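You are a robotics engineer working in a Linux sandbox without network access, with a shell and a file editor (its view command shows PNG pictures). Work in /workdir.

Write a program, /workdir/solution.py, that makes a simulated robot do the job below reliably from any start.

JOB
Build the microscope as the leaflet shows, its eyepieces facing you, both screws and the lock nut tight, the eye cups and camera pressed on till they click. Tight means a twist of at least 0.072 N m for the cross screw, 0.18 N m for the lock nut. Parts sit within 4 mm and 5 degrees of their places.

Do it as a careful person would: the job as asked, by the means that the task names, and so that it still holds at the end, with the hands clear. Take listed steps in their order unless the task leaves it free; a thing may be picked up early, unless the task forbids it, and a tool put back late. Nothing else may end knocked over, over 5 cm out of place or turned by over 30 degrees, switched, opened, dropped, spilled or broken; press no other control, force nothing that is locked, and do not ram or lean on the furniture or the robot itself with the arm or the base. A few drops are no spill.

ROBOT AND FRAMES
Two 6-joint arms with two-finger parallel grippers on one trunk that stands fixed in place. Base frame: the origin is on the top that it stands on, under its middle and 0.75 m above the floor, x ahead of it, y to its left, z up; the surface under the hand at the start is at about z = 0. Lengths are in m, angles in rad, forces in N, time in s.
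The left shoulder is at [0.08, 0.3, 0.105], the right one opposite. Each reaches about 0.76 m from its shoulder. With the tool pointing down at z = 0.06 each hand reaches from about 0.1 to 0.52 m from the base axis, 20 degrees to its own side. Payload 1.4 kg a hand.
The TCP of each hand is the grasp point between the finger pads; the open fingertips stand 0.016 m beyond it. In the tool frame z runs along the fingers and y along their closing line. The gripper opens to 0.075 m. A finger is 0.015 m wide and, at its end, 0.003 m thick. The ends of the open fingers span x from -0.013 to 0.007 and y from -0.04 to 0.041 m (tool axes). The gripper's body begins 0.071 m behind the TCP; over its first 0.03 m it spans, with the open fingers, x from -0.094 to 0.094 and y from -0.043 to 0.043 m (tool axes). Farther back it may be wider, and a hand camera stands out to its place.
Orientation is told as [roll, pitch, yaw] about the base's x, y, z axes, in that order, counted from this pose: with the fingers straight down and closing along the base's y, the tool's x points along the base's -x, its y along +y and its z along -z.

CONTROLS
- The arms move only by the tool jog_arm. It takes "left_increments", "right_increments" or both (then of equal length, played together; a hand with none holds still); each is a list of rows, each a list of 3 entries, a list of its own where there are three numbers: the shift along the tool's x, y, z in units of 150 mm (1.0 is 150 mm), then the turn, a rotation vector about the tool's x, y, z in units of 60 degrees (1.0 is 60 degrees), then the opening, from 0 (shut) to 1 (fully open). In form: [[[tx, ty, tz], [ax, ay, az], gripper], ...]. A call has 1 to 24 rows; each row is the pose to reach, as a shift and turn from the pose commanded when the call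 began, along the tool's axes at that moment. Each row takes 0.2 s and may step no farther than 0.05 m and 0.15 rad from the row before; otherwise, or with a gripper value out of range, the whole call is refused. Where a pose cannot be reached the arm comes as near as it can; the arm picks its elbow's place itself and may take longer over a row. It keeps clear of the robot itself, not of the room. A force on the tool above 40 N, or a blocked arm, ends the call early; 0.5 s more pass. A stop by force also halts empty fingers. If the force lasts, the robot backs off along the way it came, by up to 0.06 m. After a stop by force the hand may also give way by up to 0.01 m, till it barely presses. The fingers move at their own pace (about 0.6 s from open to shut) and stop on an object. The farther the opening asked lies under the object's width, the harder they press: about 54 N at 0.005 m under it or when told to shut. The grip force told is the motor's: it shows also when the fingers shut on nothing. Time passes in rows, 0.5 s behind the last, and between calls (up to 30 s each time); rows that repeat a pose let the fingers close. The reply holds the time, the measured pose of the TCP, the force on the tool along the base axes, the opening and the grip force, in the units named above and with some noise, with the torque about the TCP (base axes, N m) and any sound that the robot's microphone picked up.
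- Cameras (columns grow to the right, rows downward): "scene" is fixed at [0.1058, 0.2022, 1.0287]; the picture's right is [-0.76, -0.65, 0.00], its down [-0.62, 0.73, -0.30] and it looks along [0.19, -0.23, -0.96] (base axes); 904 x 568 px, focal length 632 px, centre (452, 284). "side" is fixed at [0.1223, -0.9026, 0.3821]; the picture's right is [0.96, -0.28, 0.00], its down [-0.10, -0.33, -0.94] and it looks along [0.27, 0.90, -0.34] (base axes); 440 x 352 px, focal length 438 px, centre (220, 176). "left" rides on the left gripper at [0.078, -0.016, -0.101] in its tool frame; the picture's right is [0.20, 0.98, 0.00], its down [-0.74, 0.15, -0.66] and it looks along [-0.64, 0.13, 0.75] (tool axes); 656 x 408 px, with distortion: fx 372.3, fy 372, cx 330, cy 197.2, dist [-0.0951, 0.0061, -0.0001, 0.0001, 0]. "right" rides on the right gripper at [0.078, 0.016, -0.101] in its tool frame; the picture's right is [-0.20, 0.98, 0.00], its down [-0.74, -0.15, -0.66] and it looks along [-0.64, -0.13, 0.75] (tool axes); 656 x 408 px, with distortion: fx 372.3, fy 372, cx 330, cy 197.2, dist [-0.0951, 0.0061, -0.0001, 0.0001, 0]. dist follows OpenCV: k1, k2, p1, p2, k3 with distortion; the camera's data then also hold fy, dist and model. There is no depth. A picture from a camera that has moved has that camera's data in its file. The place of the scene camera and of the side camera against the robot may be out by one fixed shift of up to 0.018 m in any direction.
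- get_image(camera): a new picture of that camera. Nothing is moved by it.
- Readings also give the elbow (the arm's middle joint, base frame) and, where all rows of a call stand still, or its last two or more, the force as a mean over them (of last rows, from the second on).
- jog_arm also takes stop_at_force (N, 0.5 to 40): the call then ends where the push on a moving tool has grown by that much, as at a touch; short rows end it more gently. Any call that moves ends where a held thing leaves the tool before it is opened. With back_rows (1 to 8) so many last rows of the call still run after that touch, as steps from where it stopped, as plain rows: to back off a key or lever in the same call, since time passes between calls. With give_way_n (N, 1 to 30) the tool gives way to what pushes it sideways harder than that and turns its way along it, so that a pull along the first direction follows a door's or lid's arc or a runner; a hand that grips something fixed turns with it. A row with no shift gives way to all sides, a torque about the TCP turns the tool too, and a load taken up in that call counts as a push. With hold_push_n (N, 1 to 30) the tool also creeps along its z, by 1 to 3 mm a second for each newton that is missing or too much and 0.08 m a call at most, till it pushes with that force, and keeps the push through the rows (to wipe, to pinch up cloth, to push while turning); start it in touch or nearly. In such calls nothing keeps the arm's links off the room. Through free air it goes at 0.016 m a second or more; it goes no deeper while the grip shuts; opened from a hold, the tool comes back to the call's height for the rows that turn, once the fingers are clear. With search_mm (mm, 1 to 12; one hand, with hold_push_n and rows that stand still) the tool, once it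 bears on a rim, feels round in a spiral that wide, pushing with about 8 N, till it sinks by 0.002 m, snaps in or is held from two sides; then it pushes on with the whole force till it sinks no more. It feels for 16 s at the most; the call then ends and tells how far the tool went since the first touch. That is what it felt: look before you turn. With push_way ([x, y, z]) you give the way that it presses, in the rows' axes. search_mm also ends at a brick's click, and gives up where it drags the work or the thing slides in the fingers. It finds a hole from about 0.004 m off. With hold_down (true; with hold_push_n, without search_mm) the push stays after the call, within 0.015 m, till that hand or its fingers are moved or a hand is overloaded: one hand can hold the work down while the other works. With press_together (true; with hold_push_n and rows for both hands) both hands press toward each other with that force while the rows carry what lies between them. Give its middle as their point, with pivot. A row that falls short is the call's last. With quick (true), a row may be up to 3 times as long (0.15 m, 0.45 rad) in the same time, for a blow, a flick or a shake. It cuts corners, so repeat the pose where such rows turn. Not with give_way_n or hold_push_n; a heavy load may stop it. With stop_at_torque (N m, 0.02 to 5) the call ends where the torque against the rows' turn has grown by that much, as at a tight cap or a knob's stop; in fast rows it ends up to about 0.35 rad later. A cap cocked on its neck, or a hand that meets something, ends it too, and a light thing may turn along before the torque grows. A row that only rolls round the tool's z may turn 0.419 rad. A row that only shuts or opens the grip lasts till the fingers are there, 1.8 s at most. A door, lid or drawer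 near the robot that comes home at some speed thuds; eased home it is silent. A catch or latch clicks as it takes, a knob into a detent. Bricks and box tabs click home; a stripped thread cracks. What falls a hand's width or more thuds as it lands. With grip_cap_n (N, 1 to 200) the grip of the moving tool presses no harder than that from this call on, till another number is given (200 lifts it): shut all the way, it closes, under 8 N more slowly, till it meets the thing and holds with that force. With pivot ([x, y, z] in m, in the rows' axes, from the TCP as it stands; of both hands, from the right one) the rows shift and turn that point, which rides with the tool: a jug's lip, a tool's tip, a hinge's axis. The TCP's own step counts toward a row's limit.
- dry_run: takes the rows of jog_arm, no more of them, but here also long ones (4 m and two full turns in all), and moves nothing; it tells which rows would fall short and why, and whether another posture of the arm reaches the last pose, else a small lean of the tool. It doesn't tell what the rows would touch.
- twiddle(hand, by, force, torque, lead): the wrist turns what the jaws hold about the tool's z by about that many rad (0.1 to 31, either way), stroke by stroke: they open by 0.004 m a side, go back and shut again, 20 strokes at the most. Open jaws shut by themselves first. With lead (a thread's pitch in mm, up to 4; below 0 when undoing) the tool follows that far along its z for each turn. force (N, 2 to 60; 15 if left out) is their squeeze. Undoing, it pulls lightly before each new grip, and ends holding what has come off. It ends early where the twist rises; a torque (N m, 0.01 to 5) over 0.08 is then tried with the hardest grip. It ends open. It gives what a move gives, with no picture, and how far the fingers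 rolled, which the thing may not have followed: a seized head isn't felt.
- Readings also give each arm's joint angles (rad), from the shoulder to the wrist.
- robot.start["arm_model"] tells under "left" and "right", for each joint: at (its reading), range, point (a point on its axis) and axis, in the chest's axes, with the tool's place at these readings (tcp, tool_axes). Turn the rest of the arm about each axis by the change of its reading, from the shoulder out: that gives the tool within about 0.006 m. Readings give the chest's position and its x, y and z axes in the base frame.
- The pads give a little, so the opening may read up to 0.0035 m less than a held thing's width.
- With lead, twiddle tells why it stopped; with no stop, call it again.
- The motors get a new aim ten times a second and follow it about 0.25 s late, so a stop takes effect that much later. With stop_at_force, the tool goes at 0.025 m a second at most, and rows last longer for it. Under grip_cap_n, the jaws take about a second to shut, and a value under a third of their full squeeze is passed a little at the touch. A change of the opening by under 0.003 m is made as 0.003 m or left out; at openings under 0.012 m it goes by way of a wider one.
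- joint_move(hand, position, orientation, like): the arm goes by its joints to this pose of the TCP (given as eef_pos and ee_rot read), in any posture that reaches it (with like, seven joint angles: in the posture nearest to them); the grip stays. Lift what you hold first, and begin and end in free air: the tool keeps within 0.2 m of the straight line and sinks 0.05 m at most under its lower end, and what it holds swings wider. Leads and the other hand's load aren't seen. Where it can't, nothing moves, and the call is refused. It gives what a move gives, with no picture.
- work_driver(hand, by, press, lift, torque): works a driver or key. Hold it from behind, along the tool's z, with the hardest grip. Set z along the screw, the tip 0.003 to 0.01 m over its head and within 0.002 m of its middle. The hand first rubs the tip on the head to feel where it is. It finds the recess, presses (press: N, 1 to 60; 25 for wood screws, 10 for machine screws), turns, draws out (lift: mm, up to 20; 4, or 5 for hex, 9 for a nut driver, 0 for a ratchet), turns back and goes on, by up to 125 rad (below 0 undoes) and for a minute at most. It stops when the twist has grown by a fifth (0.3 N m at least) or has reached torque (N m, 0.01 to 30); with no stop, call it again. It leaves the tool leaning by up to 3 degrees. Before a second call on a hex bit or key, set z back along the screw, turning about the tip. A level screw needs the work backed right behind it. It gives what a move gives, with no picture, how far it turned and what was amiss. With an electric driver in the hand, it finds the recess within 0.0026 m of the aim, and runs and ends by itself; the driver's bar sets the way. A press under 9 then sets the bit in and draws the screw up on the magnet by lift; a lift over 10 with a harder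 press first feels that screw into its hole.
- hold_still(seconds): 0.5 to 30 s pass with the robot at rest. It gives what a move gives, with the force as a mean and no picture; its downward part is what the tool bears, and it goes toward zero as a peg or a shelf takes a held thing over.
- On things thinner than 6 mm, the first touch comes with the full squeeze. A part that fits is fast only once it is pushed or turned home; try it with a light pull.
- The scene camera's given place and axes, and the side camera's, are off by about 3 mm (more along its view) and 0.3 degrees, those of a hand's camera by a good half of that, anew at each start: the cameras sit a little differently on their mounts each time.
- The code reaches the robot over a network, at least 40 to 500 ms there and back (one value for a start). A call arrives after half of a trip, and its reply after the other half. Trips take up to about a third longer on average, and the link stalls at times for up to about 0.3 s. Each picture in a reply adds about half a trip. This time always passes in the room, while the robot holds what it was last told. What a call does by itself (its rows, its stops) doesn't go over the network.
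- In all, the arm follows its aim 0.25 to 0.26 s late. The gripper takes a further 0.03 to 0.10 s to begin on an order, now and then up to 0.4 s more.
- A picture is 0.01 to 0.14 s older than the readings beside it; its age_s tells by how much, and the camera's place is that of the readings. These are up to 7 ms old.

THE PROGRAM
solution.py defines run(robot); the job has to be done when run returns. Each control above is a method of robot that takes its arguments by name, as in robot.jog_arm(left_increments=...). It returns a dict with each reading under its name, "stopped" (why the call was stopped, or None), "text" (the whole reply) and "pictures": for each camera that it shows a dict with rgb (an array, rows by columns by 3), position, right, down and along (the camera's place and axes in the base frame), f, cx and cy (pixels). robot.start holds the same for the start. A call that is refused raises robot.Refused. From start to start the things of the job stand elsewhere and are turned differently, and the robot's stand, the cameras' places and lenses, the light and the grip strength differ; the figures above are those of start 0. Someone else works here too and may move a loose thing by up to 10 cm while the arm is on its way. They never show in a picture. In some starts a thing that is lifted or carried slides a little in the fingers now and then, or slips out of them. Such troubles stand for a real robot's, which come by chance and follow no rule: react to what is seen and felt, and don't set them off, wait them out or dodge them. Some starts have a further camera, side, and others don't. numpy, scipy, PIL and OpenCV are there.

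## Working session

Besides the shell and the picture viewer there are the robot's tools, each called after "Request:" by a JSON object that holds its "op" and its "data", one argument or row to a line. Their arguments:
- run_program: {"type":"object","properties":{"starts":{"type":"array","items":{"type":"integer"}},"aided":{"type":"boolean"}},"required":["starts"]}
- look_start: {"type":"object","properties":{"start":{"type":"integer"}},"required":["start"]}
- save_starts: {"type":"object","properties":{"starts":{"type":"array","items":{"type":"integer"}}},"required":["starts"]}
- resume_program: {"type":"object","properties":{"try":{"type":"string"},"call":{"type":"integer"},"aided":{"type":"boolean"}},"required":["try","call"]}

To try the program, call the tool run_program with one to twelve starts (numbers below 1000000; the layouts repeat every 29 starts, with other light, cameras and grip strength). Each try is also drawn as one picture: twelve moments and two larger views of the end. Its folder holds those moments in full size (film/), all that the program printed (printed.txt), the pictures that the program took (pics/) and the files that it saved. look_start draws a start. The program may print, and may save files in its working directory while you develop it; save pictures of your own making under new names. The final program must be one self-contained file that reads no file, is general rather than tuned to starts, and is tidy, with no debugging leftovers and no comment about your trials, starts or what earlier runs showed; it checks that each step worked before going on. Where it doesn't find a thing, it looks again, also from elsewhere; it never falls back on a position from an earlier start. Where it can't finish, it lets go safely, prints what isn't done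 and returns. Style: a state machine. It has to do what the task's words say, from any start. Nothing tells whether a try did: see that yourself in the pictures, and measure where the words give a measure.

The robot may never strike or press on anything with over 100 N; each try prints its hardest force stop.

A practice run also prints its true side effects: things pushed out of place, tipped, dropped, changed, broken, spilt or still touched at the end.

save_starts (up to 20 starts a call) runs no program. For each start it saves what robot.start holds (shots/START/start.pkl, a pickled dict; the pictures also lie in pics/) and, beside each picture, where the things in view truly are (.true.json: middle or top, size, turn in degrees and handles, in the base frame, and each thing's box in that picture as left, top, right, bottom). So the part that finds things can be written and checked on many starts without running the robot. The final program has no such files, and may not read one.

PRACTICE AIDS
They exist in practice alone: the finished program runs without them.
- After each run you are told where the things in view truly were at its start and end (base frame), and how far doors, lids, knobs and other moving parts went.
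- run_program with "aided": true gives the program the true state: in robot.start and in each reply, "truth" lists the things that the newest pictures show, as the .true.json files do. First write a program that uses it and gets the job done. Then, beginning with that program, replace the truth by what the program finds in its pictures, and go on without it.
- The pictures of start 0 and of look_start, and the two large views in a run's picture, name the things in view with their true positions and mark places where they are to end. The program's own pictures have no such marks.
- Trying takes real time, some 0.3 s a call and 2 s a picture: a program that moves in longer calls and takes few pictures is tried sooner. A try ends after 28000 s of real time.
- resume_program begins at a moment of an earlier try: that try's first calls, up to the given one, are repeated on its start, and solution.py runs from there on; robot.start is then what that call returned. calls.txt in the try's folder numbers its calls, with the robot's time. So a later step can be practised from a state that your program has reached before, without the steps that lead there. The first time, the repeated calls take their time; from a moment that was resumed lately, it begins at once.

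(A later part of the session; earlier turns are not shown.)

```bash
cd /workdir/src; cat g_world.py h_find.py
```

```text
from f_belief import *
# ---------------------------------------------------------------------------------------------
# The things on the table, followed from picture to picture.

HOVER = 17 * MM


def on_table(T, metres, degrees):
    """The covariance of a thing that rests on the table and may slide and turn there."""
    A = adjoint(inv(T) @ shift(T[0, 3], T[1, 3], 0))
    return A @ spread((metres, metres, 0.05 * MM), np.array([0.03, 0.03, degrees])) @ A.T


def loosely(shape, metres, degrees):
    """The covariance of a thing that may shift any way and turn about its middle."""
    A = adjoint(pose(shape.centre))
    return A @ spread(metres, degrees) @ A.T


class Thing(Frame):
    """A part or fixture.

    grain is the finest pixel size at which its kind has been checked, play how it may move in its seat,
    and rise the way by which it comes free."""

    def __init__(self, belief, kind):
        super().__init__(belief, None, np.eye(4), np.zeros((6, 6)))
        self.kind, self.shape, self.known, self.grain = kind, kind.shape, False, math.inf
        self.play, self.rise = np.zeros((6, 6)), UP * HOVER

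    @property
    def loose(self):
        return self.parent is None and not any(getattr(other, "parent", None) is self for other in self.belief.members)

    def put(self, T, metres, degrees):
        self.reset(None, T, on_table(T, metres, degrees if self.kind.folds or T[2, 2] < 0.9 else 0.1))
        self.known, self.rise = True, UP * HOVER

    def relabel(self, T):
        """Takes a pose that leaves the thing alike as its pose."""
        A, P = adjoint(inv(T) @ self.T), self.belief.P
        self.local = self.local @ inv(self.T) @ T
        P[self.slot] = A @ P[self.slot]
        P[:, self.slot] = P[:, self.slot] @ A.T

    def nudged(self):
        """The covariance of an unnoticed push or slip."""
        if self.parent is None:
            return on_table(self.T, 5 * MM, 6 if self.kind.folds or self.T[2, 2] < 0.9 else 0.1)
        return loosely(self.shape, 3 * MM, np.array([4, 4, 6 if self.kind.folds else 0.1]))


class View:
    """A picture, the camera that took it, and how well each thing was seen in it."""

    def __init__(self, picture, camera):
        self.picture, self.camera = picture, camera
        self.quality, self.amount = {}, {}

    def shows(self, thing):
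        return self.quality.get(thing, 0.0) > SEEN

    def lacks(self, thing):
        return thing in self.quality and self.amount[thing] > 20 and not self.shows(thing)


SEEN = 0.45
ROBOT = [(STAND, np.eye(4))] + [(ARM_FOOT, shift(x, y, 0)) for x, y, _ in ROOT.values()]


def note(*words):
    pass


class Table:
    """A map of where the table has been seen bare, and where something unknown lies on it."""

    CELL, CORNER, SIZE, CLUTTER = 5 * MM, np.array([-0.06, -0.9]), (160, 300), 0.028

    def __init__(self):
        self.points = np.c_[np.indices(self.SIZE).reshape(2, -1).T * self.CELL + self.CORNER, np.zeros(np.prod(self.SIZE))]
        self.bare, self.taken = np.zeros(self.SIZE, bool), np.zeros(self.SIZE, bool)
        self.room = np.ones(self.SIZE)

    def spacing(self, mask):
        return cv2.distanceTransform(mask.astype(np.uint8), cv2.DIST_L2, 5).clip(0, 200) * self.CELL

    def mark(self, bare, taken, things):
        named = np.zeros(self.SIZE, np.uint8)
        for thing in things:
            cells = (apply(thing.T, thing.kind.skin)[:, :2] - self.CORNER) / self.CELL
            cv2.fillConvexPoly(named, cv2.convexHull(np.round(cells[:, ::-1]).astype(np.int32)), 1)
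        self.bare |= bare.reshape(self.SIZE)
        self.taken = (self.taken | taken.reshape(self.SIZE)) & (self.spacing(named == 0) > 0.02)
        self.room = self.spacing(self.bare | ~self.taken)

    def distances(self, points):
        """How far points are from the table and from the unknown things on it."""
        i, j = np.clip(np.round((points[:, :2] - self.CORNER) / self.CELL).astype(int), 0, np.array(self.SIZE) - 1).T
        return np.minimum(points[:, 2], np.hypot(self.room[i, j], np.maximum(points[:, 2] - self.CLUTTER, 0)))

    def clear_points(self, radius):
        x, y, _ = self.points.T
        return self.points[(self.spacing(self.bare).ravel() > radius) & (x > 0.05) & (x < 0.62)][::3]


class World:
    def __init__(self, start):
        self.belief = Belief()
        self.tools = {hand: Tool(self.belief, hand, inverse(hand, told_pose(start, hand))) for hand in HANDS}
        self.cameras = {hand: tool.camera for hand, tool in self.tools.items()}
        self.cameras["scene"] = Frame(self.belief, None, camera_pose(start["pictures"]["scene"]), spread(10 * MM, 0.5))
        self.things = [Thing(self.belief, kind) for kind in [BASE, *(step.kind for step in STEPS), BLOCK, LEAFLET, LEAFLET]]
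        self.base, self.table, self.refused, self.clicked = self.things[0], Table(), [], False
        self.rng = np.random.default_rng(0)
        self.blanks = {hand: Picture(start["pictures"][hand]) for hand in HANDS}

    def listen(self, reply):
        self.clicked |= any(line.startswith("heard") and ("click" in line or "snap" in line) for line in reply["text"].splitlines())

    def refuses(self, hand, q):
        """Whether an attempt has failed at about these joint angles."""
        return any(hand == other and np.abs(q - p).max() < 0.2 for other, p in self.refused)

    def known(self):
        return [thing for thing in self.things if thing.known]

    def movable(self):
        return [thing for thing in self.known() if thing.loose and thing.kind.grips]

    def built(self):
        return [thing for thing in self.known() if thing is self.base or isinstance(thing.parent, Thing)]

    def may_hold(self, place):
        """Whether a place is near enough to the base for a part of its kit to lie there."""
        return abs(place[1] - self.base.T[1, 3]) < 0.52 if self.base.known else place[1] < 0.45

    def unknown_height(self):
        """How high the tallest part stands that has not been found."""
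        return max([t.shape.high[2] for t in self.things[:-3] if not t.known], default=0.0)

    def hide_fingers(self, picture, hand, opening):
        for hull in finger_hulls(hand, opening):
            picture.cover(apply(inv(self.cameras[hand].local), hull), 4, picture.free)

    def blank(self, hand, opening):
        """A picture that only tells which part of a hand camera's view the fingers leave free."""
        picture = copy.copy(self.blanks[hand])
        picture.free = picture.free.copy()
        self.hide_fingers(picture, hand, opening)
        return picture

    def view(self, data, name):
        """Makes a view of a camera's picture, with the robot masked out."""
        picture, camera = Picture(data), self.cameras[name]
        back = inv(camera.T)
        for hand, tool in self.tools.items():
            if hand == name:
                self.hide_fingers(picture, hand, tool.width)
            else:
                picture.cover_balls(moved(back, tool.balls(tool.q, tool.width)))
        return View(picture, camera)

    def fit(self, view, thing, extra=0.0):
        back = inv(view.camera.T)
        bodies = [(t.shape, t.T) for t in [thing] + [t for t in view.amount if t is not thing and t.known]] + ROBOT
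        return Fit(view.picture, [(shape, back @ T) for shape, T in bodies], thing.doubt(view.camera) + extra)

    def observe(self, view, thing, steady=False):
        """Fits a thing to a view and corrects the belief by it. A steady thing is sought farther off only if it isn't seen."""
        best, tool = self.fit(view, thing), view.camera.parent
        view.amount[thing] = best.amount
        if best.amount < 6:
            return
        if best.solve().quality < (SEEN if steady else 0.7) and best.amount > 15 and not isinstance(thing.parent, Thing):
            wide = self.fit(view, thing, thing.nudged()).solve()
            moves = best.edges.jacobian(view.picture, best.guess) @ (wide.x - best.x)
            if wide.quality > max(best.quality + 0.15, 0.7 if steady else 0.55) and np.abs(moves).max() > 2.5:
                note("  nudged", thing.kind.name, best.quality, wide.quality, wide.x)
                thing.loosen(thing.nudged())
                if tool and not any(view.shows(t) and t.parent is not tool for t in view.quality):
                    tool.loosen(6 * tool.wobble())
                best = wide
        view.quality[thing] = best.quality if best.misfit < 40 else 0.0
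        if view.shows(thing):
            self.belief.observe(thing.against(view.camera)[1], *best.information())

    def seek(self, view, thing, poses, doubt):
        """Tries a thing that is seen badly at other poses against its parent."""
        local, found = thing.local, [(max(0.55, view.quality.get(thing, 0.0) + 0.15), None)]
        for thing.local in poses:
            fit = self.fit(view, thing, doubt)
            if fit.amount > 15:
                found.append((fit.solve().quality, thing.local @ nudge(fit.x)))
        quality, T = max(found, key=lambda f: f[0])
        thing.local = local if T is None else T
        note("  sought", thing.kind.name, view.quality.get(thing), max([f[0] for f in found[1:]], default=0), twist(inv(local) @ thing.local))
        if T is not None:
            thing.loosen(doubt)
            self.observe(view, thing)

    def follow(self, view, steady=None):
        """Fits the known things to a view, the plainest first."""
        back = inv(view.camera.T)
        view.amount = {t: 0.0 for t in self.known() if view.picture.may_show(apply(back @ t.T, t.shape.centre), t.shape.radius)}
        amounts = {t: self.fit(view, t).amount * (3 if t.kind is BASE else 1) for t in view.amount if t.kind is not LEAFLET}
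        for thing in sorted(amounts, key=lambda t: -amounts[t]):
            self.observe(view, thing, thing is steady)
        return view
from g_world import *
# ---------------------------------------------------------------------------------------------
# Finding things in a picture: patches that aren't table are compared with each kind's looks.

# For each colour, the least and most brightness and paleness of a top, then of a wall.
# Both are reckoned against the table: paleness 0 is its hue, 1 is grey, and more is bluish.
LOOKS = {WHITE: (-0.4, 9, 0.5, 1.6, -1.0, 9, -0.2, 1.6), BLACK: (-9, -0.25, 0.0, 1.75, -9, -0.45, -0.5, 1.75),
         GREY: (-0.8, 0.25, 0.4, 1.7, -9, 0.0, -0.3, 1.7), STEEL: (-0.8, 9, 0.35, 1.7, -1.1, 9, -0.4, 1.7),
         BLUE: (-9, 9, 1.75, 99, -9, 9, 1.3, 99), LENS: (-9, 9, 1.0, 99, -9, 9, 0.5, 99),
         RED: (-9, 9, -99, 99, -9, 9, -99, 99), YELLOW: (-0.6, 9, -99, 0.5, -9, 9, -99, 0.5),
         PAPER: (-1.5, 9, 0.3, 9, -1.5, 9, 0.3, 9), PINE: (-0.5, 9, -0.9, 0.35, -1.2, 9, -0.9, 0.35)}
AROUND = 2 * WOOD


class Search:
    """What a view shows besides the known things."""

    def __init__(self, world, view):
        self.world, self.view, self.picture = world, view, view.picture
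        self.back = inv(view.camera.T)
        self.bodies = [(shape, self.back @ T) for shape, T in ROBOT]
        self.explain()
        self.maps, self.strangers = self.classify(), []

    def explain(self, but=None):
        """Masks out the robot and the known things."""
        self.open = self.picture.free.copy()
        self.others = [(t.shape, self.back @ t.T) for t in self.view.amount if t.known and t is not but] + self.bodies
        for shape, T in self.others:
            for solid in shape.solids:
                self.picture.cover(apply(T, solid.corners), 6 if shape is LEAFLET.shape else 3, self.open)

    def on_table(self, uv, z=0.0):
        T = inv(self.back)
        rays = self.picture.rays(uv) @ T[:3, :3].T
        return T[:3, 3] + rays * ((z - T[2, 3]) / np.minimum(rays[:, 2:], -1e-3))

    def classify(self):
        """For each colour and side, a map of how much each pixel speaks for it; None with no table in view."""
        g = np.log(self.picture.image + 10)
        light, red, yellow = g.mean(-1), g[..., 0] - g[..., 1], g[..., 1] - g[..., 2]
        uv = np.argwhere(self.open[::4, ::4])[:, ::-1] * 4
        x, y, _ = self.on_table(uv).T
        u, v = uv[(x > -0.03) & (x < 0.6) & (y > -0.7) & (y < 0.6)].T
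        warm = (red[v, u] > 0.08) & (red[v, u] < 0.42) & (yellow[v, u] > 0.22) & (yellow[v, u] < 0.55)
        if warm.sum() < 300:
            return None
        u, v = u[warm], v[warm]
        red, yellow = red - np.median(red[v, u]), yellow - np.median(yellow[v, u])
        pale = -(0.18 * red + 0.25 * yellow) / 0.095
        hue = (np.abs(pale) < 0.35) & (red < 0.15)
        share = (hue & (light > np.median(light[v, u]) - 0.7)).astype(np.float32)
        light = light - (cv2.blur(light * share, (101, 101)) + 0.02 * np.median(light[v, u])) / (cv2.blur(share, (101, 101)) + 0.02)
        self.wood = hue & (light > -0.6)
        uv = np.argwhere(cv2.erode((self.wood & self.open)[::2, ::2], np.ones((3, 3), np.uint8)))[:, ::-1] * 2
        x, y, _ = self.on_table(uv).T
        uv = np.vstack([uv[(x > -0.08) & (x < 0.72) & (np.abs(y) < 0.86)], np.c_[u, v][:3]])
        self.top = cv2.fillConvexPoly(np.zeros_like(self.open), cv2.convexHull(uv.astype(np.int32)), 1)
        maps = np.zeros((2 * len(ALBEDO), *light.shape), np.float32)
        maps[AROUND] = np.where(self.wood, 1, -1)
        for colour, limits in LOOKS.items():
            for side, (dark, bright, least, most) in enumerate((limits[:4], limits[4:])):
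                fits = (light > dark) & (light < bright) & (pale > least) & (pale < most) & ((red > 0.2) == (colour == RED))
                maps[2 * colour + side] = np.where(fits, np.where(self.wood, 0.3, 1), -1)
        return maps

    def pattern(self, shape, T, count):
        """Points over a body as the camera sees it and on the table round it, with the map for each."""
        uv = self.picture.project(apply(self.back @ T, shape.rows[:, :3]))
        low, high = np.clip([uv.min(0), uv.max(0)], -60, np.array(self.open.shape[::-1]) + 60)
        step = max(math.sqrt(np.prod(high - low) / count), 1.0)
        rim = math.ceil(2.0 / step) + 1
        us, vs = (np.arange(a - (rim + 1) * step, b + (rim + 2) * step, step) for a, b in zip(low, high))
        uv = grid(us, vs, 0)[:, :2]
        rays = self.picture.rays(uv)
        depth, what = cast([(shape, self.back @ T)], rays)
        inside = (what[:, 0] == 0).reshape(len(vs), len(us)).astype(np.uint8)
        near, far = (cv2.dilate(inside, np.ones((2 * k + 1,) * 2, np.uint8)).ravel() > 0 for k in (rim - 1, rim))
        around, inside = self.on_table(uv[far & ~near]), inside.ravel() > 0
        around = around[around[:, 0] < 0.67]
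        points = np.vstack([apply(inv(self.back), rays[inside] * depth[inside, None]), around])
        return points, np.r_[2 * what[inside, 3] + (what[inside, 2] > 0), np.full(len(around), AROUND)].astype(int)

    def likeness(self, shape, T, shifts=np.zeros((1, 3)), count=900):
        """How well the colours in and round a body agree with the picture, under each shift."""
        points, labels = self.pattern(shape, T, count)
        uv = self.picture.project(apply(self.back, points + shifts[:, None]))
        u, v = np.moveaxis(np.clip(np.round(uv).astype(int), 0, np.array(self.open.shape[::-1]) - 1), -1, 0)
        votes, least = self.maps[labels, v, u] * self.open[v, u], 0.3 if shape is LEAFLET.shape else 0.75
        inner, outer = (votes[:, part].sum(1) / np.maximum(self.open[v, u][:, part].sum(1), least * part.sum() + 1)
                        for part in (labels != AROUND, labels == AROUND))
        return 0.6 * inner + 0.4 * outer

    def guess(self, kind, middle, reach, rests, yaws):
        """The pose near a point at which the colours agree best, and how well."""
        steps = np.linspace(-reach, reach, 11)
        shifts, best = grid(steps, steps, 0.0), (-1.0, None)
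        for rest in rests:
            lying = rest[2, 2] < 0.9
            for yaw in yaws or np.arange(0, 360 // (1 if lying else kind.folds or 360), 15):
                T = rz(yaw * DEG) @ rest
                T = shift(*(middle - apply(T, kind.shape.centre))[:2], 0) @ T
                scores = self.likeness(kind.shape, T, shifts, 150)
                best = max(best, (scores.max(), pose(shifts[scores.argmax()]) @ T), key=lambda b: b[0])
        return best

    def patches(self):
        """The middle, width and mean votes of each patch that is neither table nor known, the largest first."""
        strange = cv2.morphologyEx((self.open & ~self.wood).astype(np.uint8), cv2.MORPH_CLOSE, np.ones((3, 3), np.uint8))
        found = []
        for neck in (1, 5, 11):
            mask = cv2.morphologyEx(strange & self.top, cv2.MORPH_OPEN, cv2.getStructuringElement(cv2.MORPH_ELLIPSE, (neck, neck)))
            count, labels, stats, middles = cv2.connectedComponentsWithStats(mask)
            for k in sorted(range(1, count), key=lambda k: -stats[k, 4]):
                x, y, w, h, area = stats[k]
                place = self.on_table(middles[k][None])[0]
                scale = apply(self.back, place)[2] / self.picture.f[0]
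                own = labels[y:y + h, x:x + w] == k
                if (area > 5 * neck ** 2 and 0 < scale < 3 * MM and self.world.may_hold(place)
                        and self.open[y:y + h, x:x + w][own].mean() > 0.7):
                    found.append((middles[k], math.sqrt(area), scale, (self.maps[:, y:y + h, x:x + w][:, own] > 0).mean(1)))
        return found

    def confirm(self, kind, T, metres, degrees):
        """Fits a guess to the edges. Gives its worth and pose."""
        if not (kind.folds or T[2, 2] < 0.9):
            degrees = 0.1
        A = adjoint(inv(T) @ self.view.camera.T)
        prior = on_table(T, metres, degrees) + A @ self.view.camera.doubt() @ A.T
        fit = Fit(self.picture, [(kind.shape, self.back @ T)] + self.others, prior)
        if fit.amount < 5 or fit.solve().quality < SEEN:
            return 0.0, T
        T = inv(self.back) @ fit.T
        return fit.quality + self.likeness(kind.shape, T)[0], T

    def best_turn(self, kind, T, worth):
        """The best of a pose and of those turned from it that may be taken for it."""
        middle = apply(T, kind.shape.centre)
        turns = [(180,), (-20, 20, 70, 90, 110)][kind.folds == 2] if kind.folds or T[2, 2] < 0.9 else ()
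        return max([(worth, T)] + [self.confirm(kind, about(middle, rz(a * DEG)) @ T, 2 * MM, 6) for a in turns], key=lambda f: f[0])

    def adopt(self, thing, T):
        """Takes a thing to be at rest at about T, and lets this view place it."""
        rest = min(thing.kind.rests, key=lambda rest: norm(rest[2] - T[2]))
        level = turn_onto(T[:3, :3] @ rest[2, :3], UP) @ pose(R=T[:3, :3])
        middle = apply(T, thing.shape.centre)
        eye = self.view.camera.T[:3, 3]
        height = apply(rest, thing.shape.centre)[2]
        middle = eye + (middle - eye) * (height - eye[2]) / (middle[2] - eye[2])
        thing.put(pose(middle) @ level @ pose(-thing.shape.centre), 0.03, 20)
        camera = self.view.camera
        error = twist(inv(inv(camera.T) @ thing.T) @ self.back @ T)
        thing.measure(camera, error, loosely(thing.shape, 0.004 * norm(middle - eye), 2))
        self.world.observe(self.view, thing)
        thing.grain = self.grain(thing)
        self.explain()

    def grain(self, thing):
        return norm(apply(self.back @ thing.T, thing.shape.centre)) / self.picture.f[0]

    def review(self, thing):
        """Checks a loose thing that isn't seen where it should be, or is seen finer than before."""
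        self.explain(thing)
        uv = self.picture.project(apply(self.back @ thing.T, thing.kind.skin))
        if (self.picture.sample(self.open, uv, cv2.INTER_NEAREST) > 0).mean() > 0.7:
            worth = self.view.quality[thing] + self.likeness(thing.shape, thing.T)[0]
            best, T = self.best_turn(thing.kind, thing.T, worth + 0.05)
            note("   review", thing.kind.name, worth, best)
            if best < 1.1:
                thing.known = False
            elif best > worth + 0.05:
                self.adopt(thing, T)
            thing.grain = min(thing.grain, self.grain(thing))
        self.explain()

    def run(self, fallen=False):
        """Looks for the things that aren't known. With fallen, also for such as lie on their sides."""
        if self.maps is None:
            return
        for thing in list(self.view.quality):
            if thing.loose and (self.view.lacks(thing) and self.grain(thing) < 2 * thing.grain or self.grain(thing) < 0.7 * thing.grain):
                self.review(thing)
        for thing in self.world.things[-2:]:
            if not thing.known:
                guesses = [self.guess(LEAFLET, (0.6, y, 0), 0.06, LEAFLET.rests, (-8, 0, 8)) for y in np.arange(-0.6, 0.7, 0.12)]
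                score, T = max(guesses, key=lambda g: g[0])
                worth, T = self.confirm(LEAFLET, T, 8 * MM, 3) if score > 0.5 else (0, T)
                note("   leaflet", score, worth, T[:2, 3], yaw_of(T) / DEG)
                if worth < 1.2:
                    break
                self.adopt(thing, T)
        tried, patches = [], self.patches()
        while patches:
            middle, width, scale, votes = patches.pop(0)
            if all(norm(np.r_[middle, 2 * width] - other) > 0.25 * width for other in tried):
                tried.append(np.r_[middle, 2 * width])
                if self.identify(middle, width * scale, scale, votes, fallen):
                    patches = self.patches()
        self.strangers = [self.on_table(middle[None])[0] for middle, width, scale, _ in self.patches() if 5 * MM < width * scale < 0.1]
        self.chart()

    def identify(self, middle, size, scale, votes, fallen):
        """Tells whether a patch is one of the things that aren't known."""
        wanted, guesses = {t.kind: t for t in self.world.things[:-2] if not t.known}, []
        for kind in wanted:
            if (kind.sizes[0] < size < kind.sizes[1] and kind.shape.radius > 10 * scale
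                    and votes[kind.colours].max() > 0.25):
                rests = kind.rests if fallen else kind.rests[:1]
                place = self.on_table(middle[None], apply(rests[0], kind.shape.centre)[2] if kind is not COLUMN else 0.03)[0]
                reach = 0.4 * kind.shape.radius + 2 * MM
                guesses.append((*self.guess(kind, place, reach, rests, None), kind, reach))
        if BLOCK in wanted and size < 8 * MM and scale < 1.5 * MM and votes[2 * BLACK] > 0.25:
            x, y, _ = self.on_table(middle[None], BLOCK.shape.high[2])[0]
            poses = [shift(x, y, 0) @ rz(a * DEG) @ mm(18, 0, 0) for a in range(0, 360, 6)]
            T = min(poses, key=lambda T: self.picture.sample(self.picture.image, self.picture.project(apply(self.back @ T, [(0.018, 0, 0.011)]))).sum())
            guesses.append((1.0, T, BLOCK, 4 * MM))
        found = [(*self.confirm(kind, T, reach / 8 + MM, 6), kind)
                 for score, T, kind, reach in sorted(guesses, key=lambda g: -g[0])[:3] if score > 0.35]
        worth, T, kind = max(found, key=lambda f: f[0], default=(0, None, None))
        if found:
            note("   patch", middle.round(), size * 1000, scale * 1000, *["%s %.2f" % (f[2].name, f[0]) for f in found])
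        if worth > 1.0:
            worth, T = self.best_turn(kind, T, worth)
        if worth > 1.3:
            self.adopt(wanted[kind], T)
        return worth > 1.3

    def chart(self):
        table = self.world.table
        seen = apply(self.back, table.points)
        uv = self.picture.project(seen)
        near = (seen[:, 2] > 0.05) & (np.hypot(seen[:, 0], seen[:, 1]) < 1.3 * seen[:, 2])
        wood, taken = (near & (self.picture.sample(self.open & mask, uv, cv2.INTER_NEAREST) > 0) for mask in (self.wood, ~self.wood))
        table.mark(wood, taken, self.world.known())
```

```bash
cd /workdir/src; cat h_space.py i_plan.py
```

```text
from h_find import *
# ---------------------------------------------------------------------------------------------
# Keeping clear of things, and paths round them.

FAR, ROOMY = 0.03, 0.014
PARK = {"right": np.array([-1.2, -0.3, 1.6, 1.0, 0, 0]), "left": np.array([1.2, -0.3, 1.6, 1.0, 0, 0])}


class Space:
    """What one arm has to keep clear of: the table up to a floor, these (shape, pose) pairs and the other arm."""

    def __init__(self, world, hand, bodies, parked=False, floor=0.0):
        self.tool, other = world.tools[hand], world.tools[OTHER[hand]]
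        self.table, self.floor, self.rng = world.table, floor, world.rng
        frames = other.frames(PARK[other.hand] if parked else other.q)
        self.other = np.vstack([arm_balls(frames), [*apply(frames[5], (-0.02, 0, -0.07)), 0.11]])
        self.bodies = [(shape, inv(T)) for shape, T in [*bodies, (TRUNK, np.eye(4)), *ROBOT]]
        self.centres = np.array([apply(inv(back), shape.centre) for shape, back in self.bodies])
        self.radii = np.array([shape.radius for shape, _ in self.bodies])

    def distances(self, balls, count=None):
        """How far each ball is from the first count bodies, up to FAR."""
        P, r = balls[:, :3], balls[:, 3]
        d = np.minimum(self.table.distances(P) - r, FAR)
        middle = (P.min(0) + P.max(0)) / 2
        reach = (np.linalg.norm(P - middle, axis=1) + r).max() + FAR
        for k in np.flatnonzero((np.linalg.norm(self.centres - middle, axis=1) < self.radii + reach)[:count]):
            shape, back = self.bodies[k]
            outside = np.maximum(np.abs(apply(back, P) - shape.centre) - (shape.high - shape.centre), 0)
            j = np.flatnonzero(np.sqrt((outside * outside).sum(1)) - r < d)
            if len(j):
                d[j] = np.minimum(d[j], shape.distance(apply(back, P[j])) - r[j])
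        for *centre, radius in self.other[np.linalg.norm(self.other[:, :3] - middle, axis=1) < self.other[:, 3] + reach]:
            d = np.minimum(d, np.linalg.norm(P - centre, axis=1) - r - radius - 0.01)
        return d

    def gaps(self, q, opening, load=None, T=None):
        """The clearance of the fingers with their load, that of the rest of the arm, and the height over the floor."""
        frames = self.tool.frames(q)
        balls = hand_balls(self.tool.hand, opening)
        if load is not None:
            balls = np.vstack([np.c_[load, np.zeros(len(load))], balls])
        balls = moved(frames[5] if T is None else T, balls)
        d, n = self.distances(balls), len(PALM[self.tool.hand])
        arm = arm_balls(frames)
        hand = moved(frames[5], PALM[self.tool.hand][-7:])
        own = np.linalg.norm(hand[:, None, :3] - arm[:8, :3], axis=2) - hand[:, 3:] - arm[:8, 3] + 0.01
        stretch = frames[0][:3, 0] @ (frames[4][:3, 3] - frames[0][:3, 3]) - 0.04
        body = min(d[-n:].min(), self.distances(arm[2:], -2).min(), own.min(), stretch)
        return d[:-n].min(), body, (balls[:, 2] - balls[:, 3]).min() - self.floor

    def retreat(self, q, opening, load):
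        """Joint steps along the shortest straight way out of a tight place. The tool tilts where a joint is at its end."""
        T, gaps = forward(self.tool.hand, q), np.array(self.gaps(q, opening, load))
        low, high, found = np.minimum(q, JOINT_LOW + 0.05), np.maximum(q, JOINT_HIGH - 0.05), []
        for way in (-T[:3, 2], unit(UP - T[:3, 2]), UP, unit(-T[:3, 2] * (1, 1, 0))) if gaps[:2].min() < ROOMY else ():
            steps = [q]
            while len(steps) < 15:
                p, X = steps[-1], pose(way * 0.012 * len(steps)) @ T
                for _ in range(3):
                    J, error = joint_motions(self.tool.hand, p), twist(inv(forward(self.tool.hand, p)) @ X)
                    scale = np.array([1, 1, 1, 0.05, 0.05, 0.05])
                    step = np.linalg.lstsq(J * scale[:, None], error * scale, rcond=None)[0]
                    J[:, (p + step < low) | (p + step > high)] = 0
                    p = p + np.linalg.lstsq(J * scale[:, None], error * scale, rcond=None)[0]
                now = np.array(self.gaps(p, opening, load))
                if (now < np.minimum(gaps - 1.5 * MM, ROOMY)).any() or np.abs(p - steps[-1]).max() > 0.15 or joint_room(p) < 0:
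                    break
                steps.append(p)
                if now[:2].min() > ROOMY:
                    found.append(steps[1:])
                    break
        return min(found, key=len, default=[])

    def path(self, start, goal, opening, load=None):
        """Joint waypoints from start to goal, or None."""
        direct = self.route(start, goal, opening, load, 0)
        if direct:
            return direct
        first, last = ([q] + self.retreat(q, opening, load) for q in (start, goal))
        middle = self.route(first[-1], last[-1], opening, load, 600)
        return middle and first[1:] + middle + last[-2::-1]

    def route(self, start, goal, opening, load, attempts):
        """Grows random trees from both ends till they meet. The room asked for grows with the distance from the ends."""
        ends = np.array([start, goal])
        tight = np.array([self.gaps(q, opening, load) for q in ends]) - 0.5 * MM

        def free(q):
            away = np.abs(ends - q).max(1, keepdims=True)
            return (self.gaps(q, opening, load) >= np.minimum(tight + 0.04 * away, ROOMY).min(0)).all()

        def joined(a, b):
            n = int(np.abs(b - a) @ (0.5, 0.5, 0.4, 0.25, 0.2, 0.13) / 0.012) + 1
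            return all(free(a + (b - a) * (k + 1) / n) for k in sorted(range(n), key=lambda k: -((k + 1) & -(k + 1))))

        if joined(start, goal):
            return [goal]
        rng, trees = self.rng, ([(start, None)], [(goal, None)])
        for attempt in range(attempts):
            side = attempt % 2
            here, there = (tree[rng.integers(len(tree))][0] for tree in (trees[side], trees[1 - side]))
            aim = here + (there - here) * rng.uniform(0, 0.7)
            aim = aim + rng.normal((0, -0.15, -0.1, -0.1, 0, 0), 0.08 + attempt / 400)
            aim, tips = np.clip(aim, JOINT_LOW + 0.08, JOINT_HIGH - 0.08), []
            for tree in (trees[side], trees[1 - side]):
                node = min(tree, key=lambda node: norm(node[0] - aim))
                if not joined(node[0], aim):
                    break
                tips.append((aim, node))
                tree.append(tips[-1])
            if len(tips) == 2:
                first, second = (chain(tip) for tip in tips[::1 - 2 * side])
                points = first[::-1] + second[1:]
                kept = [0]
                while kept[-1] < len(points) - 1:
                    i = kept[-1]
                    kept.append(next(j for j in range(len(points) - 1, i, -1) if j == i + 1 or joined(points[i], points[j])))
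                return [points[i] for i in kept[1:]]
        return None


def chain(node):
    return [node[0]] + (chain(node[1]) if node[1] else [])
from h_space import *
# ---------------------------------------------------------------------------------------------
# Choosing grips, and places on the table to change them.

APPROACH = 40 * MM
BODY_GAP, JOINT_GAP = 4 * MM, 0.07
LOW_POINTS = np.array([(x * MM, y * MM, z * MM, 1) for x, z in ((7, 16), (-6, 16), (-94, -59), (90, -100)) for y in (3, -3)]).T


class Stance:
    """A hand at a part: the part's pose, the grip, the way in which the open hand comes and goes, and the poses it passes."""

    def __init__(self, hand, T, grip, way, opening, poses, cost):
        self.hand, self.T, self.grip, self.way, self.opening, self.poses = hand, T, grip, way, opening, poses
        self.cost = cost + grip.cost + 0.15 * (hand == "left")


def cheapest(options):
    return sorted(filter(None, options), key=lambda option: option.cost)


@functools.lru_cache(None)
def sound_grips(kind):
    """The grips in which nothing but the pads meets the part."""
    def sound(grip):
        balls = moved(grip.T, hand_balls("right", grip.width + 2.5 * MM))
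        d = kind.shape.distance(balls[:, :3]) - balls[:, 3] * (balls[:, 3] > 5 * MM)
        return d.min() > 0 and d[2 * len(FINGER):].min() > BODY_GAP
    return [grip for grip in kind.grips if sound(grip)]


class Planner:
    """Plans the handling of one thing. The things in ignored count as taken away."""

    def __init__(self, world, thing, ignored=()):
        self.world, self.thing, self.kind = world, thing, thing.kind
        self.others = [(t.shape, t.T) for t in world.known() if t is not thing and t not in ignored]
        self.spaces = {hand: Space(world, hand, self.others, True) for hand in HANDS}
        self.grips = sound_grips(self.kind)

    def strain(self, hand, T):
        """What a tool pose costs the joints; infinite where they don't reach it."""
        q = self.world.tools[hand].rough_joints(T)
        room = joint_room(q)
        if room < JOINT_GAP or self.world.refuses(hand, q):
            return math.inf
        return 0.03 / room + 0.1 * abs(q[4]) + 0.05 * abs(q[5]) + 0.2 * max(1.1 - q[2], 0)

    def near(self, hand, T):
        return norm(apply(T, self.kind.shape.centre) - ROOT[hand]) < 0.76 + self.kind.shape.radius

    def crowding(self, hand, poses, opening):
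        """What the nearness of things costs along these tool poses; infinite where the hand meets one."""
        space, worst = self.spaces[hand], 0.0
        for T in poses:
            q = space.tool.rough_joints(T)
            if joint_room(q) < JOINT_GAP - 0.03:
                return math.inf
            finger, body, _ = space.gaps(q, opening, T=T)
            if finger < self.kind.gap or body < BODY_GAP:
                return math.inf
            worst = max(worst, 0.3 * MM / (finger - self.kind.gap + 0.8 * MM) + 3 * MM / body)
        return worst

    def reaches(self, hand, T, grip, rise):
        """The part's like poses in which a hand reaches a grip over the table, with the strain; the easiest first."""
        poses = T @ np.array(self.kind.turns)
        tips = (poses @ grip.T)[:, 2] @ (LOW_POINTS + np.outer((0, grip.width / 2, 0, 0), np.sign(LOW_POINTS[1])))
        found = []
        for P in poses[tips.min(1) > self.kind.gap - 0.5 * MM]:
            strain = self.strain(hand, P @ grip.T)
            if strain < math.inf:
                found.append((strain + self.strain(hand, pose(rise) @ P @ grip.T), P))
        return sorted((option for option in found if option[0] < math.inf), key=lambda option: option[0])

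    def stance(self, hand, T, grip, rise, options=None):
        """The best way to stand at the part in pose T, from where it can be raised by the vector rise."""
        for strain, P in options or self.reaches(hand, T, grip, rise):
            tool = P @ grip.T
            lifted = [pose(rise * s) @ tool for s in np.linspace(0, 1, int(norm(rise) / 0.02) + 2)]
            cost = self.crowding(hand, lifted, grip.width)
            for gape in (16 * MM, 7 * MM) if cost < math.inf else ():
                opening = min(grip.width + gape, 75 * MM)
                for way in (-tool[:3, 2], unit(UP - tool[:3, 2]), UP):
                    poses = [pose(way * APPROACH * s) @ tool for s in (0, 0.3, 0.6, 1)]
                    balls = np.vstack([moved(inv(P) @ X, hand_balls(hand, opening)) for X in poses])
                    if (self.kind.shape.distance(balls[:, :3]) - balls[:, 3]).min() > 1.5 * MM:
                        coming = self.crowding(hand, poses, opening)
                        if coming < math.inf:
                            return Stance(hand, P, grip, way, opening, lifted + poses, strain / 2 + max(cost, coming) + 2 * MM / gape)
        return None

    def picks(self, hand, T, grips, most, rise=UP * HOVER):
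        """Up to so many stances from which the part in pose T can be lifted, the best first."""
        found = []
        reached = [(grip, self.reaches(hand, T, grip, rise)) for grip in grips if self.near(hand, T)]
        for grip, options in sorted((r for r in reached if r[1]), key=lambda r: r[0].cost + r[1][0][0] / 2):
            found += filter(None, [self.stance(hand, T, grip, rise, options)])
            if len(found) == most:
                break
        return cheapest(found)

    def all_picks(self):
        return cheapest(s for hand in HANDS for s in self.picks(hand, self.thing.T, self.grips, 8, self.thing.rise))

    def in_place(self):
        """The best stance at a part that is only to be turned where it sits."""
        return next(iter(cheapest(s for hand in HANDS for s in self.picks(hand, self.thing.T, self.grips, 12, UP * MM))), None)

    def blindness(self, stance, step):
        """How unsure the hand's camera leaves the end of a part that hangs over its seat."""
        T = stance.T @ shift(0, 0, step.depth - step.short + 4 * MM)
        tool, picture = T @ stance.grip.T, self.world.blank(stance.hand, stance.grip.width)
        back = inv(tool @ MOUNT[stance.hand])
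        bodies = [(self.kind.shape, T)] + [(t.shape, t.T) for t in self.world.built()]
        seen, firmness = [(shape, back @ X) for shape, X in bodies], np.zeros((2, 6, 6))
        for k, (shape, X) in enumerate(seen):
            if picture.may_show(apply(X, shape.centre), shape.radius):
                edges = Edges(picture, seen, k)
                J = edges.jacobian(picture, X) @ adjoint(inv(bodies[k][1]) @ T)
                firmness[min(k, 1)] += (J.T * edges.weight * edges.plain) @ J * 0.2
        A = adjoint(inv(T) @ tool)
        priors = [A @ spread(metres, degrees) @ A.T for metres, degrees in ((1 * MM, 2), (2 * MM, 0.5))]
        doubt = sum(np.linalg.inv(np.linalg.inv(P) + H) for P, H in zip(priors, firmness))
        return math.sqrt(doubt[0, 0] + doubt[1, 1])

    def fittings(self, hand, seat, step, grips):
        """The stances at which the part can be brought home to its seat, the best first."""
        rise = seat[:3, 2] * (step.depth - step.short + HOVER)
        found = list(filter(None, [self.stance(hand, seat @ shift(0, 0, step.short), grip, rise) for grip in grips if self.near(hand, seat)]))
        for stance in found:
            stance.blind = self.blindness(stance, step)
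            stance.cost += stance.blind / MM
        return cheapest(found)

    def spots(self, near):
        """Free places on the table, the nearest to a point and the roomiest first."""
        size = min(self.kind.shape.high[:2] - self.kind.shape.centre[:2])
        points = self.world.table.clear_points(size + 0.015)
        balls = np.c_[points[:, :2], np.full(len(points), 0.08), np.zeros(len(points))]
        room = np.full(len(points), 0.09)
        for shape, T in self.others + ROBOT:
            for z in (0.004, 0.03):
                balls[:, 2] = z
                room = np.minimum(room, shape.distance(apply(inv(T), balls[:, :3])) + (0.0 if shape.high[2] > 0.03 else 0.01))
        order = np.argsort(np.linalg.norm(points[:, :2] - near[:2], axis=1) - 3 * room)
        spots = []
        for p in points[order[room[order] > size + 0.02]]:
            if all(norm(p - other) > 0.035 for other in spots):
                spots.append(p)
        return spots

    def rests(self, spot):
        """The poses in which the part can stand on a spot with room round it."""
        count = 12 // (self.kind.folds or (1 if self.kind.rests[0][2, 2] < 0.9 else 12))
        centre = self.kind.shape.centre * (1, 1, 0)
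        poses = [pose(spot) @ rz(k * math.pi / 6) @ self.kind.rests[0] @ pose(-centre) for k in range(count)]
        skin = np.c_[self.kind.skin, np.zeros(len(self.kind.skin))]
        return [T for T in poses if self.spaces["right"].distances(moved(shift(0, 0, 0.02) @ T, skin)).min() > 0.012
                and min(shape.distance(apply(inv(X) @ T, self.kind.skin)).min() for shape, X in self.others) > 0.012]

    def transfer(self, picks, spots, onward=()):
        """An errand that sets the part down on a spot, such that it can be taken from there for one of the onward stances."""
        for spot in spots[:60]:
            found = []
            for T in self.rests(spot):
                puts = ((pick, self.stance(pick.hand, T, pick.grip, UP * HOVER)) for pick in picks)
                later = cheapest(s for hand in HANDS for s in self.picks(hand, T, [o.grip for o in onward if o.hand == hand], 1))
                pick, put = next((pair for pair in puts if pair[1]), (None, None)) if later or not onward else (None, None)
                if put:
                    found.append(Errand(self.thing, pick, put, False, sum(s.cost for s in later[:1])))
            if found:
                return cheapest(found)[0]
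        return None


class Errand:
    """A thing to pick up, and the stance in which it is fitted or else set down."""

    def __init__(self, thing, pick, goal, fits, cost=0.0):
        self.thing, self.pick, self.goal, self.fits, self.cost = thing, pick, goal, fits, pick.cost + goal.cost + cost


class Fetching:
    """Chooses the next errand for a step: the fitting itself, a change of grip, or clearing something away."""

    def __init__(self, world, step, carrier):
        self.world, self.step, self.seat = world, step, carrier.T @ step.seat
        self.loose = world.movable()
        self.planners = [Planner(world, thing) for thing in self.loose if thing.kind is step.kind]

    def fittings(self, planner):
        return cheapest(s for hand in HANDS for s in planner.fittings(hand, self.seat, self.step, planner.grips))

    def direct(self, planner, fittings):
        goals = {(s.hand, s.grip): s for s in fittings}
        return cheapest(Errand(planner.thing, pick, goals[hand, pick.grip], True) for hand in HANDS
                        for pick in planner.picks(hand, planner.thing.T, [s.grip for s in fittings if s.hand == hand], 6, planner.thing.rise))

    def regrip(self, planner, onward):
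        spots = planner.spots((planner.thing.T[:3, 3] + self.world.base.T[:3, 3]) / 2)
        return cheapest([planner.transfer(planner.all_picks, spots, onward)] if planner.all_picks else [])

    def errand(self, choosy):
        """A choosy search changes the grip where that gives a clearly better fitting."""
        fittings = [self.fittings(planner) for planner in self.planners]
        if not any(fittings):
            return clearing(self.world, self.fittings(Planner(self.world, self.planners[0].thing, self.loose)))
        for slack in (0.6, math.inf) if choosy else (math.inf,):
            for way in (self.direct, self.regrip):
                found = cheapest(errand for planner, options in zip(self.planners, fittings) if options
                                 for errand in way(planner, [s for s in options if s.cost < options[0].cost + slack]))
                if found:
                    return found[0]
        for planner in self.planners:
            errand = clearing(self.world, Planner(self.world, planner.thing, self.loose).all_picks, [planner.thing])
            if errand:
                return errand
        return None


def clearing(world, stances, kept=(), depth=2):
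    """An errand that takes a part out of the way of one of these stances."""
    options = []
    for stance in stances:
        tool = world.tools[stance.hand]
        balls = np.vstack([tool.balls(tool.rough_joints(T), stance.opening) for T in stance.poses])
        things = [t for t in world.movable() if t not in kept and touches(t, balls, BODY_GAP)]
        if things:
            options.append((len(things) + 0.5 * stance.cost, things, balls))
    for _, things, balls in sorted(options, key=lambda option: option[0])[:4]:
        errand = removal(world, things, balls, kept, depth)
        if errand:
            return errand
    return None


def touches(thing, balls, gap):
    return (thing.shape.distance(apply(inv(thing.T), balls[:, :3])) - balls[:, 3]).min() < gap


def removal(world, things, balls, kept=(), depth=2):
    """An errand that moves one of these things to where it is clear of the balls, or that makes room for doing so."""
    for thing in things:
        planner, size = Planner(world, thing), thing.shape.radius + 0.02
        low = np.vstack([balls[balls[:, 2] - balls[:, 3] < thing.shape.high[2] + 0.02][::5], (*world.base.T[:3, 3], 0.15)])
        spots = [p for p in planner.spots(thing.T[:3, 3]) if (np.linalg.norm(low[:, :2] - p[:2], axis=1) - low[:, 3]).min() > size]
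        errand = planner.all_picks and planner.transfer(planner.all_picks, spots)
        if errand:
            return errand
    for thing in things if depth else ():
        errand = clearing(world, Planner(world, thing, world.movable()).all_picks, [*kept, thing], depth - 1)
        if errand:
            return errand
    return None
```

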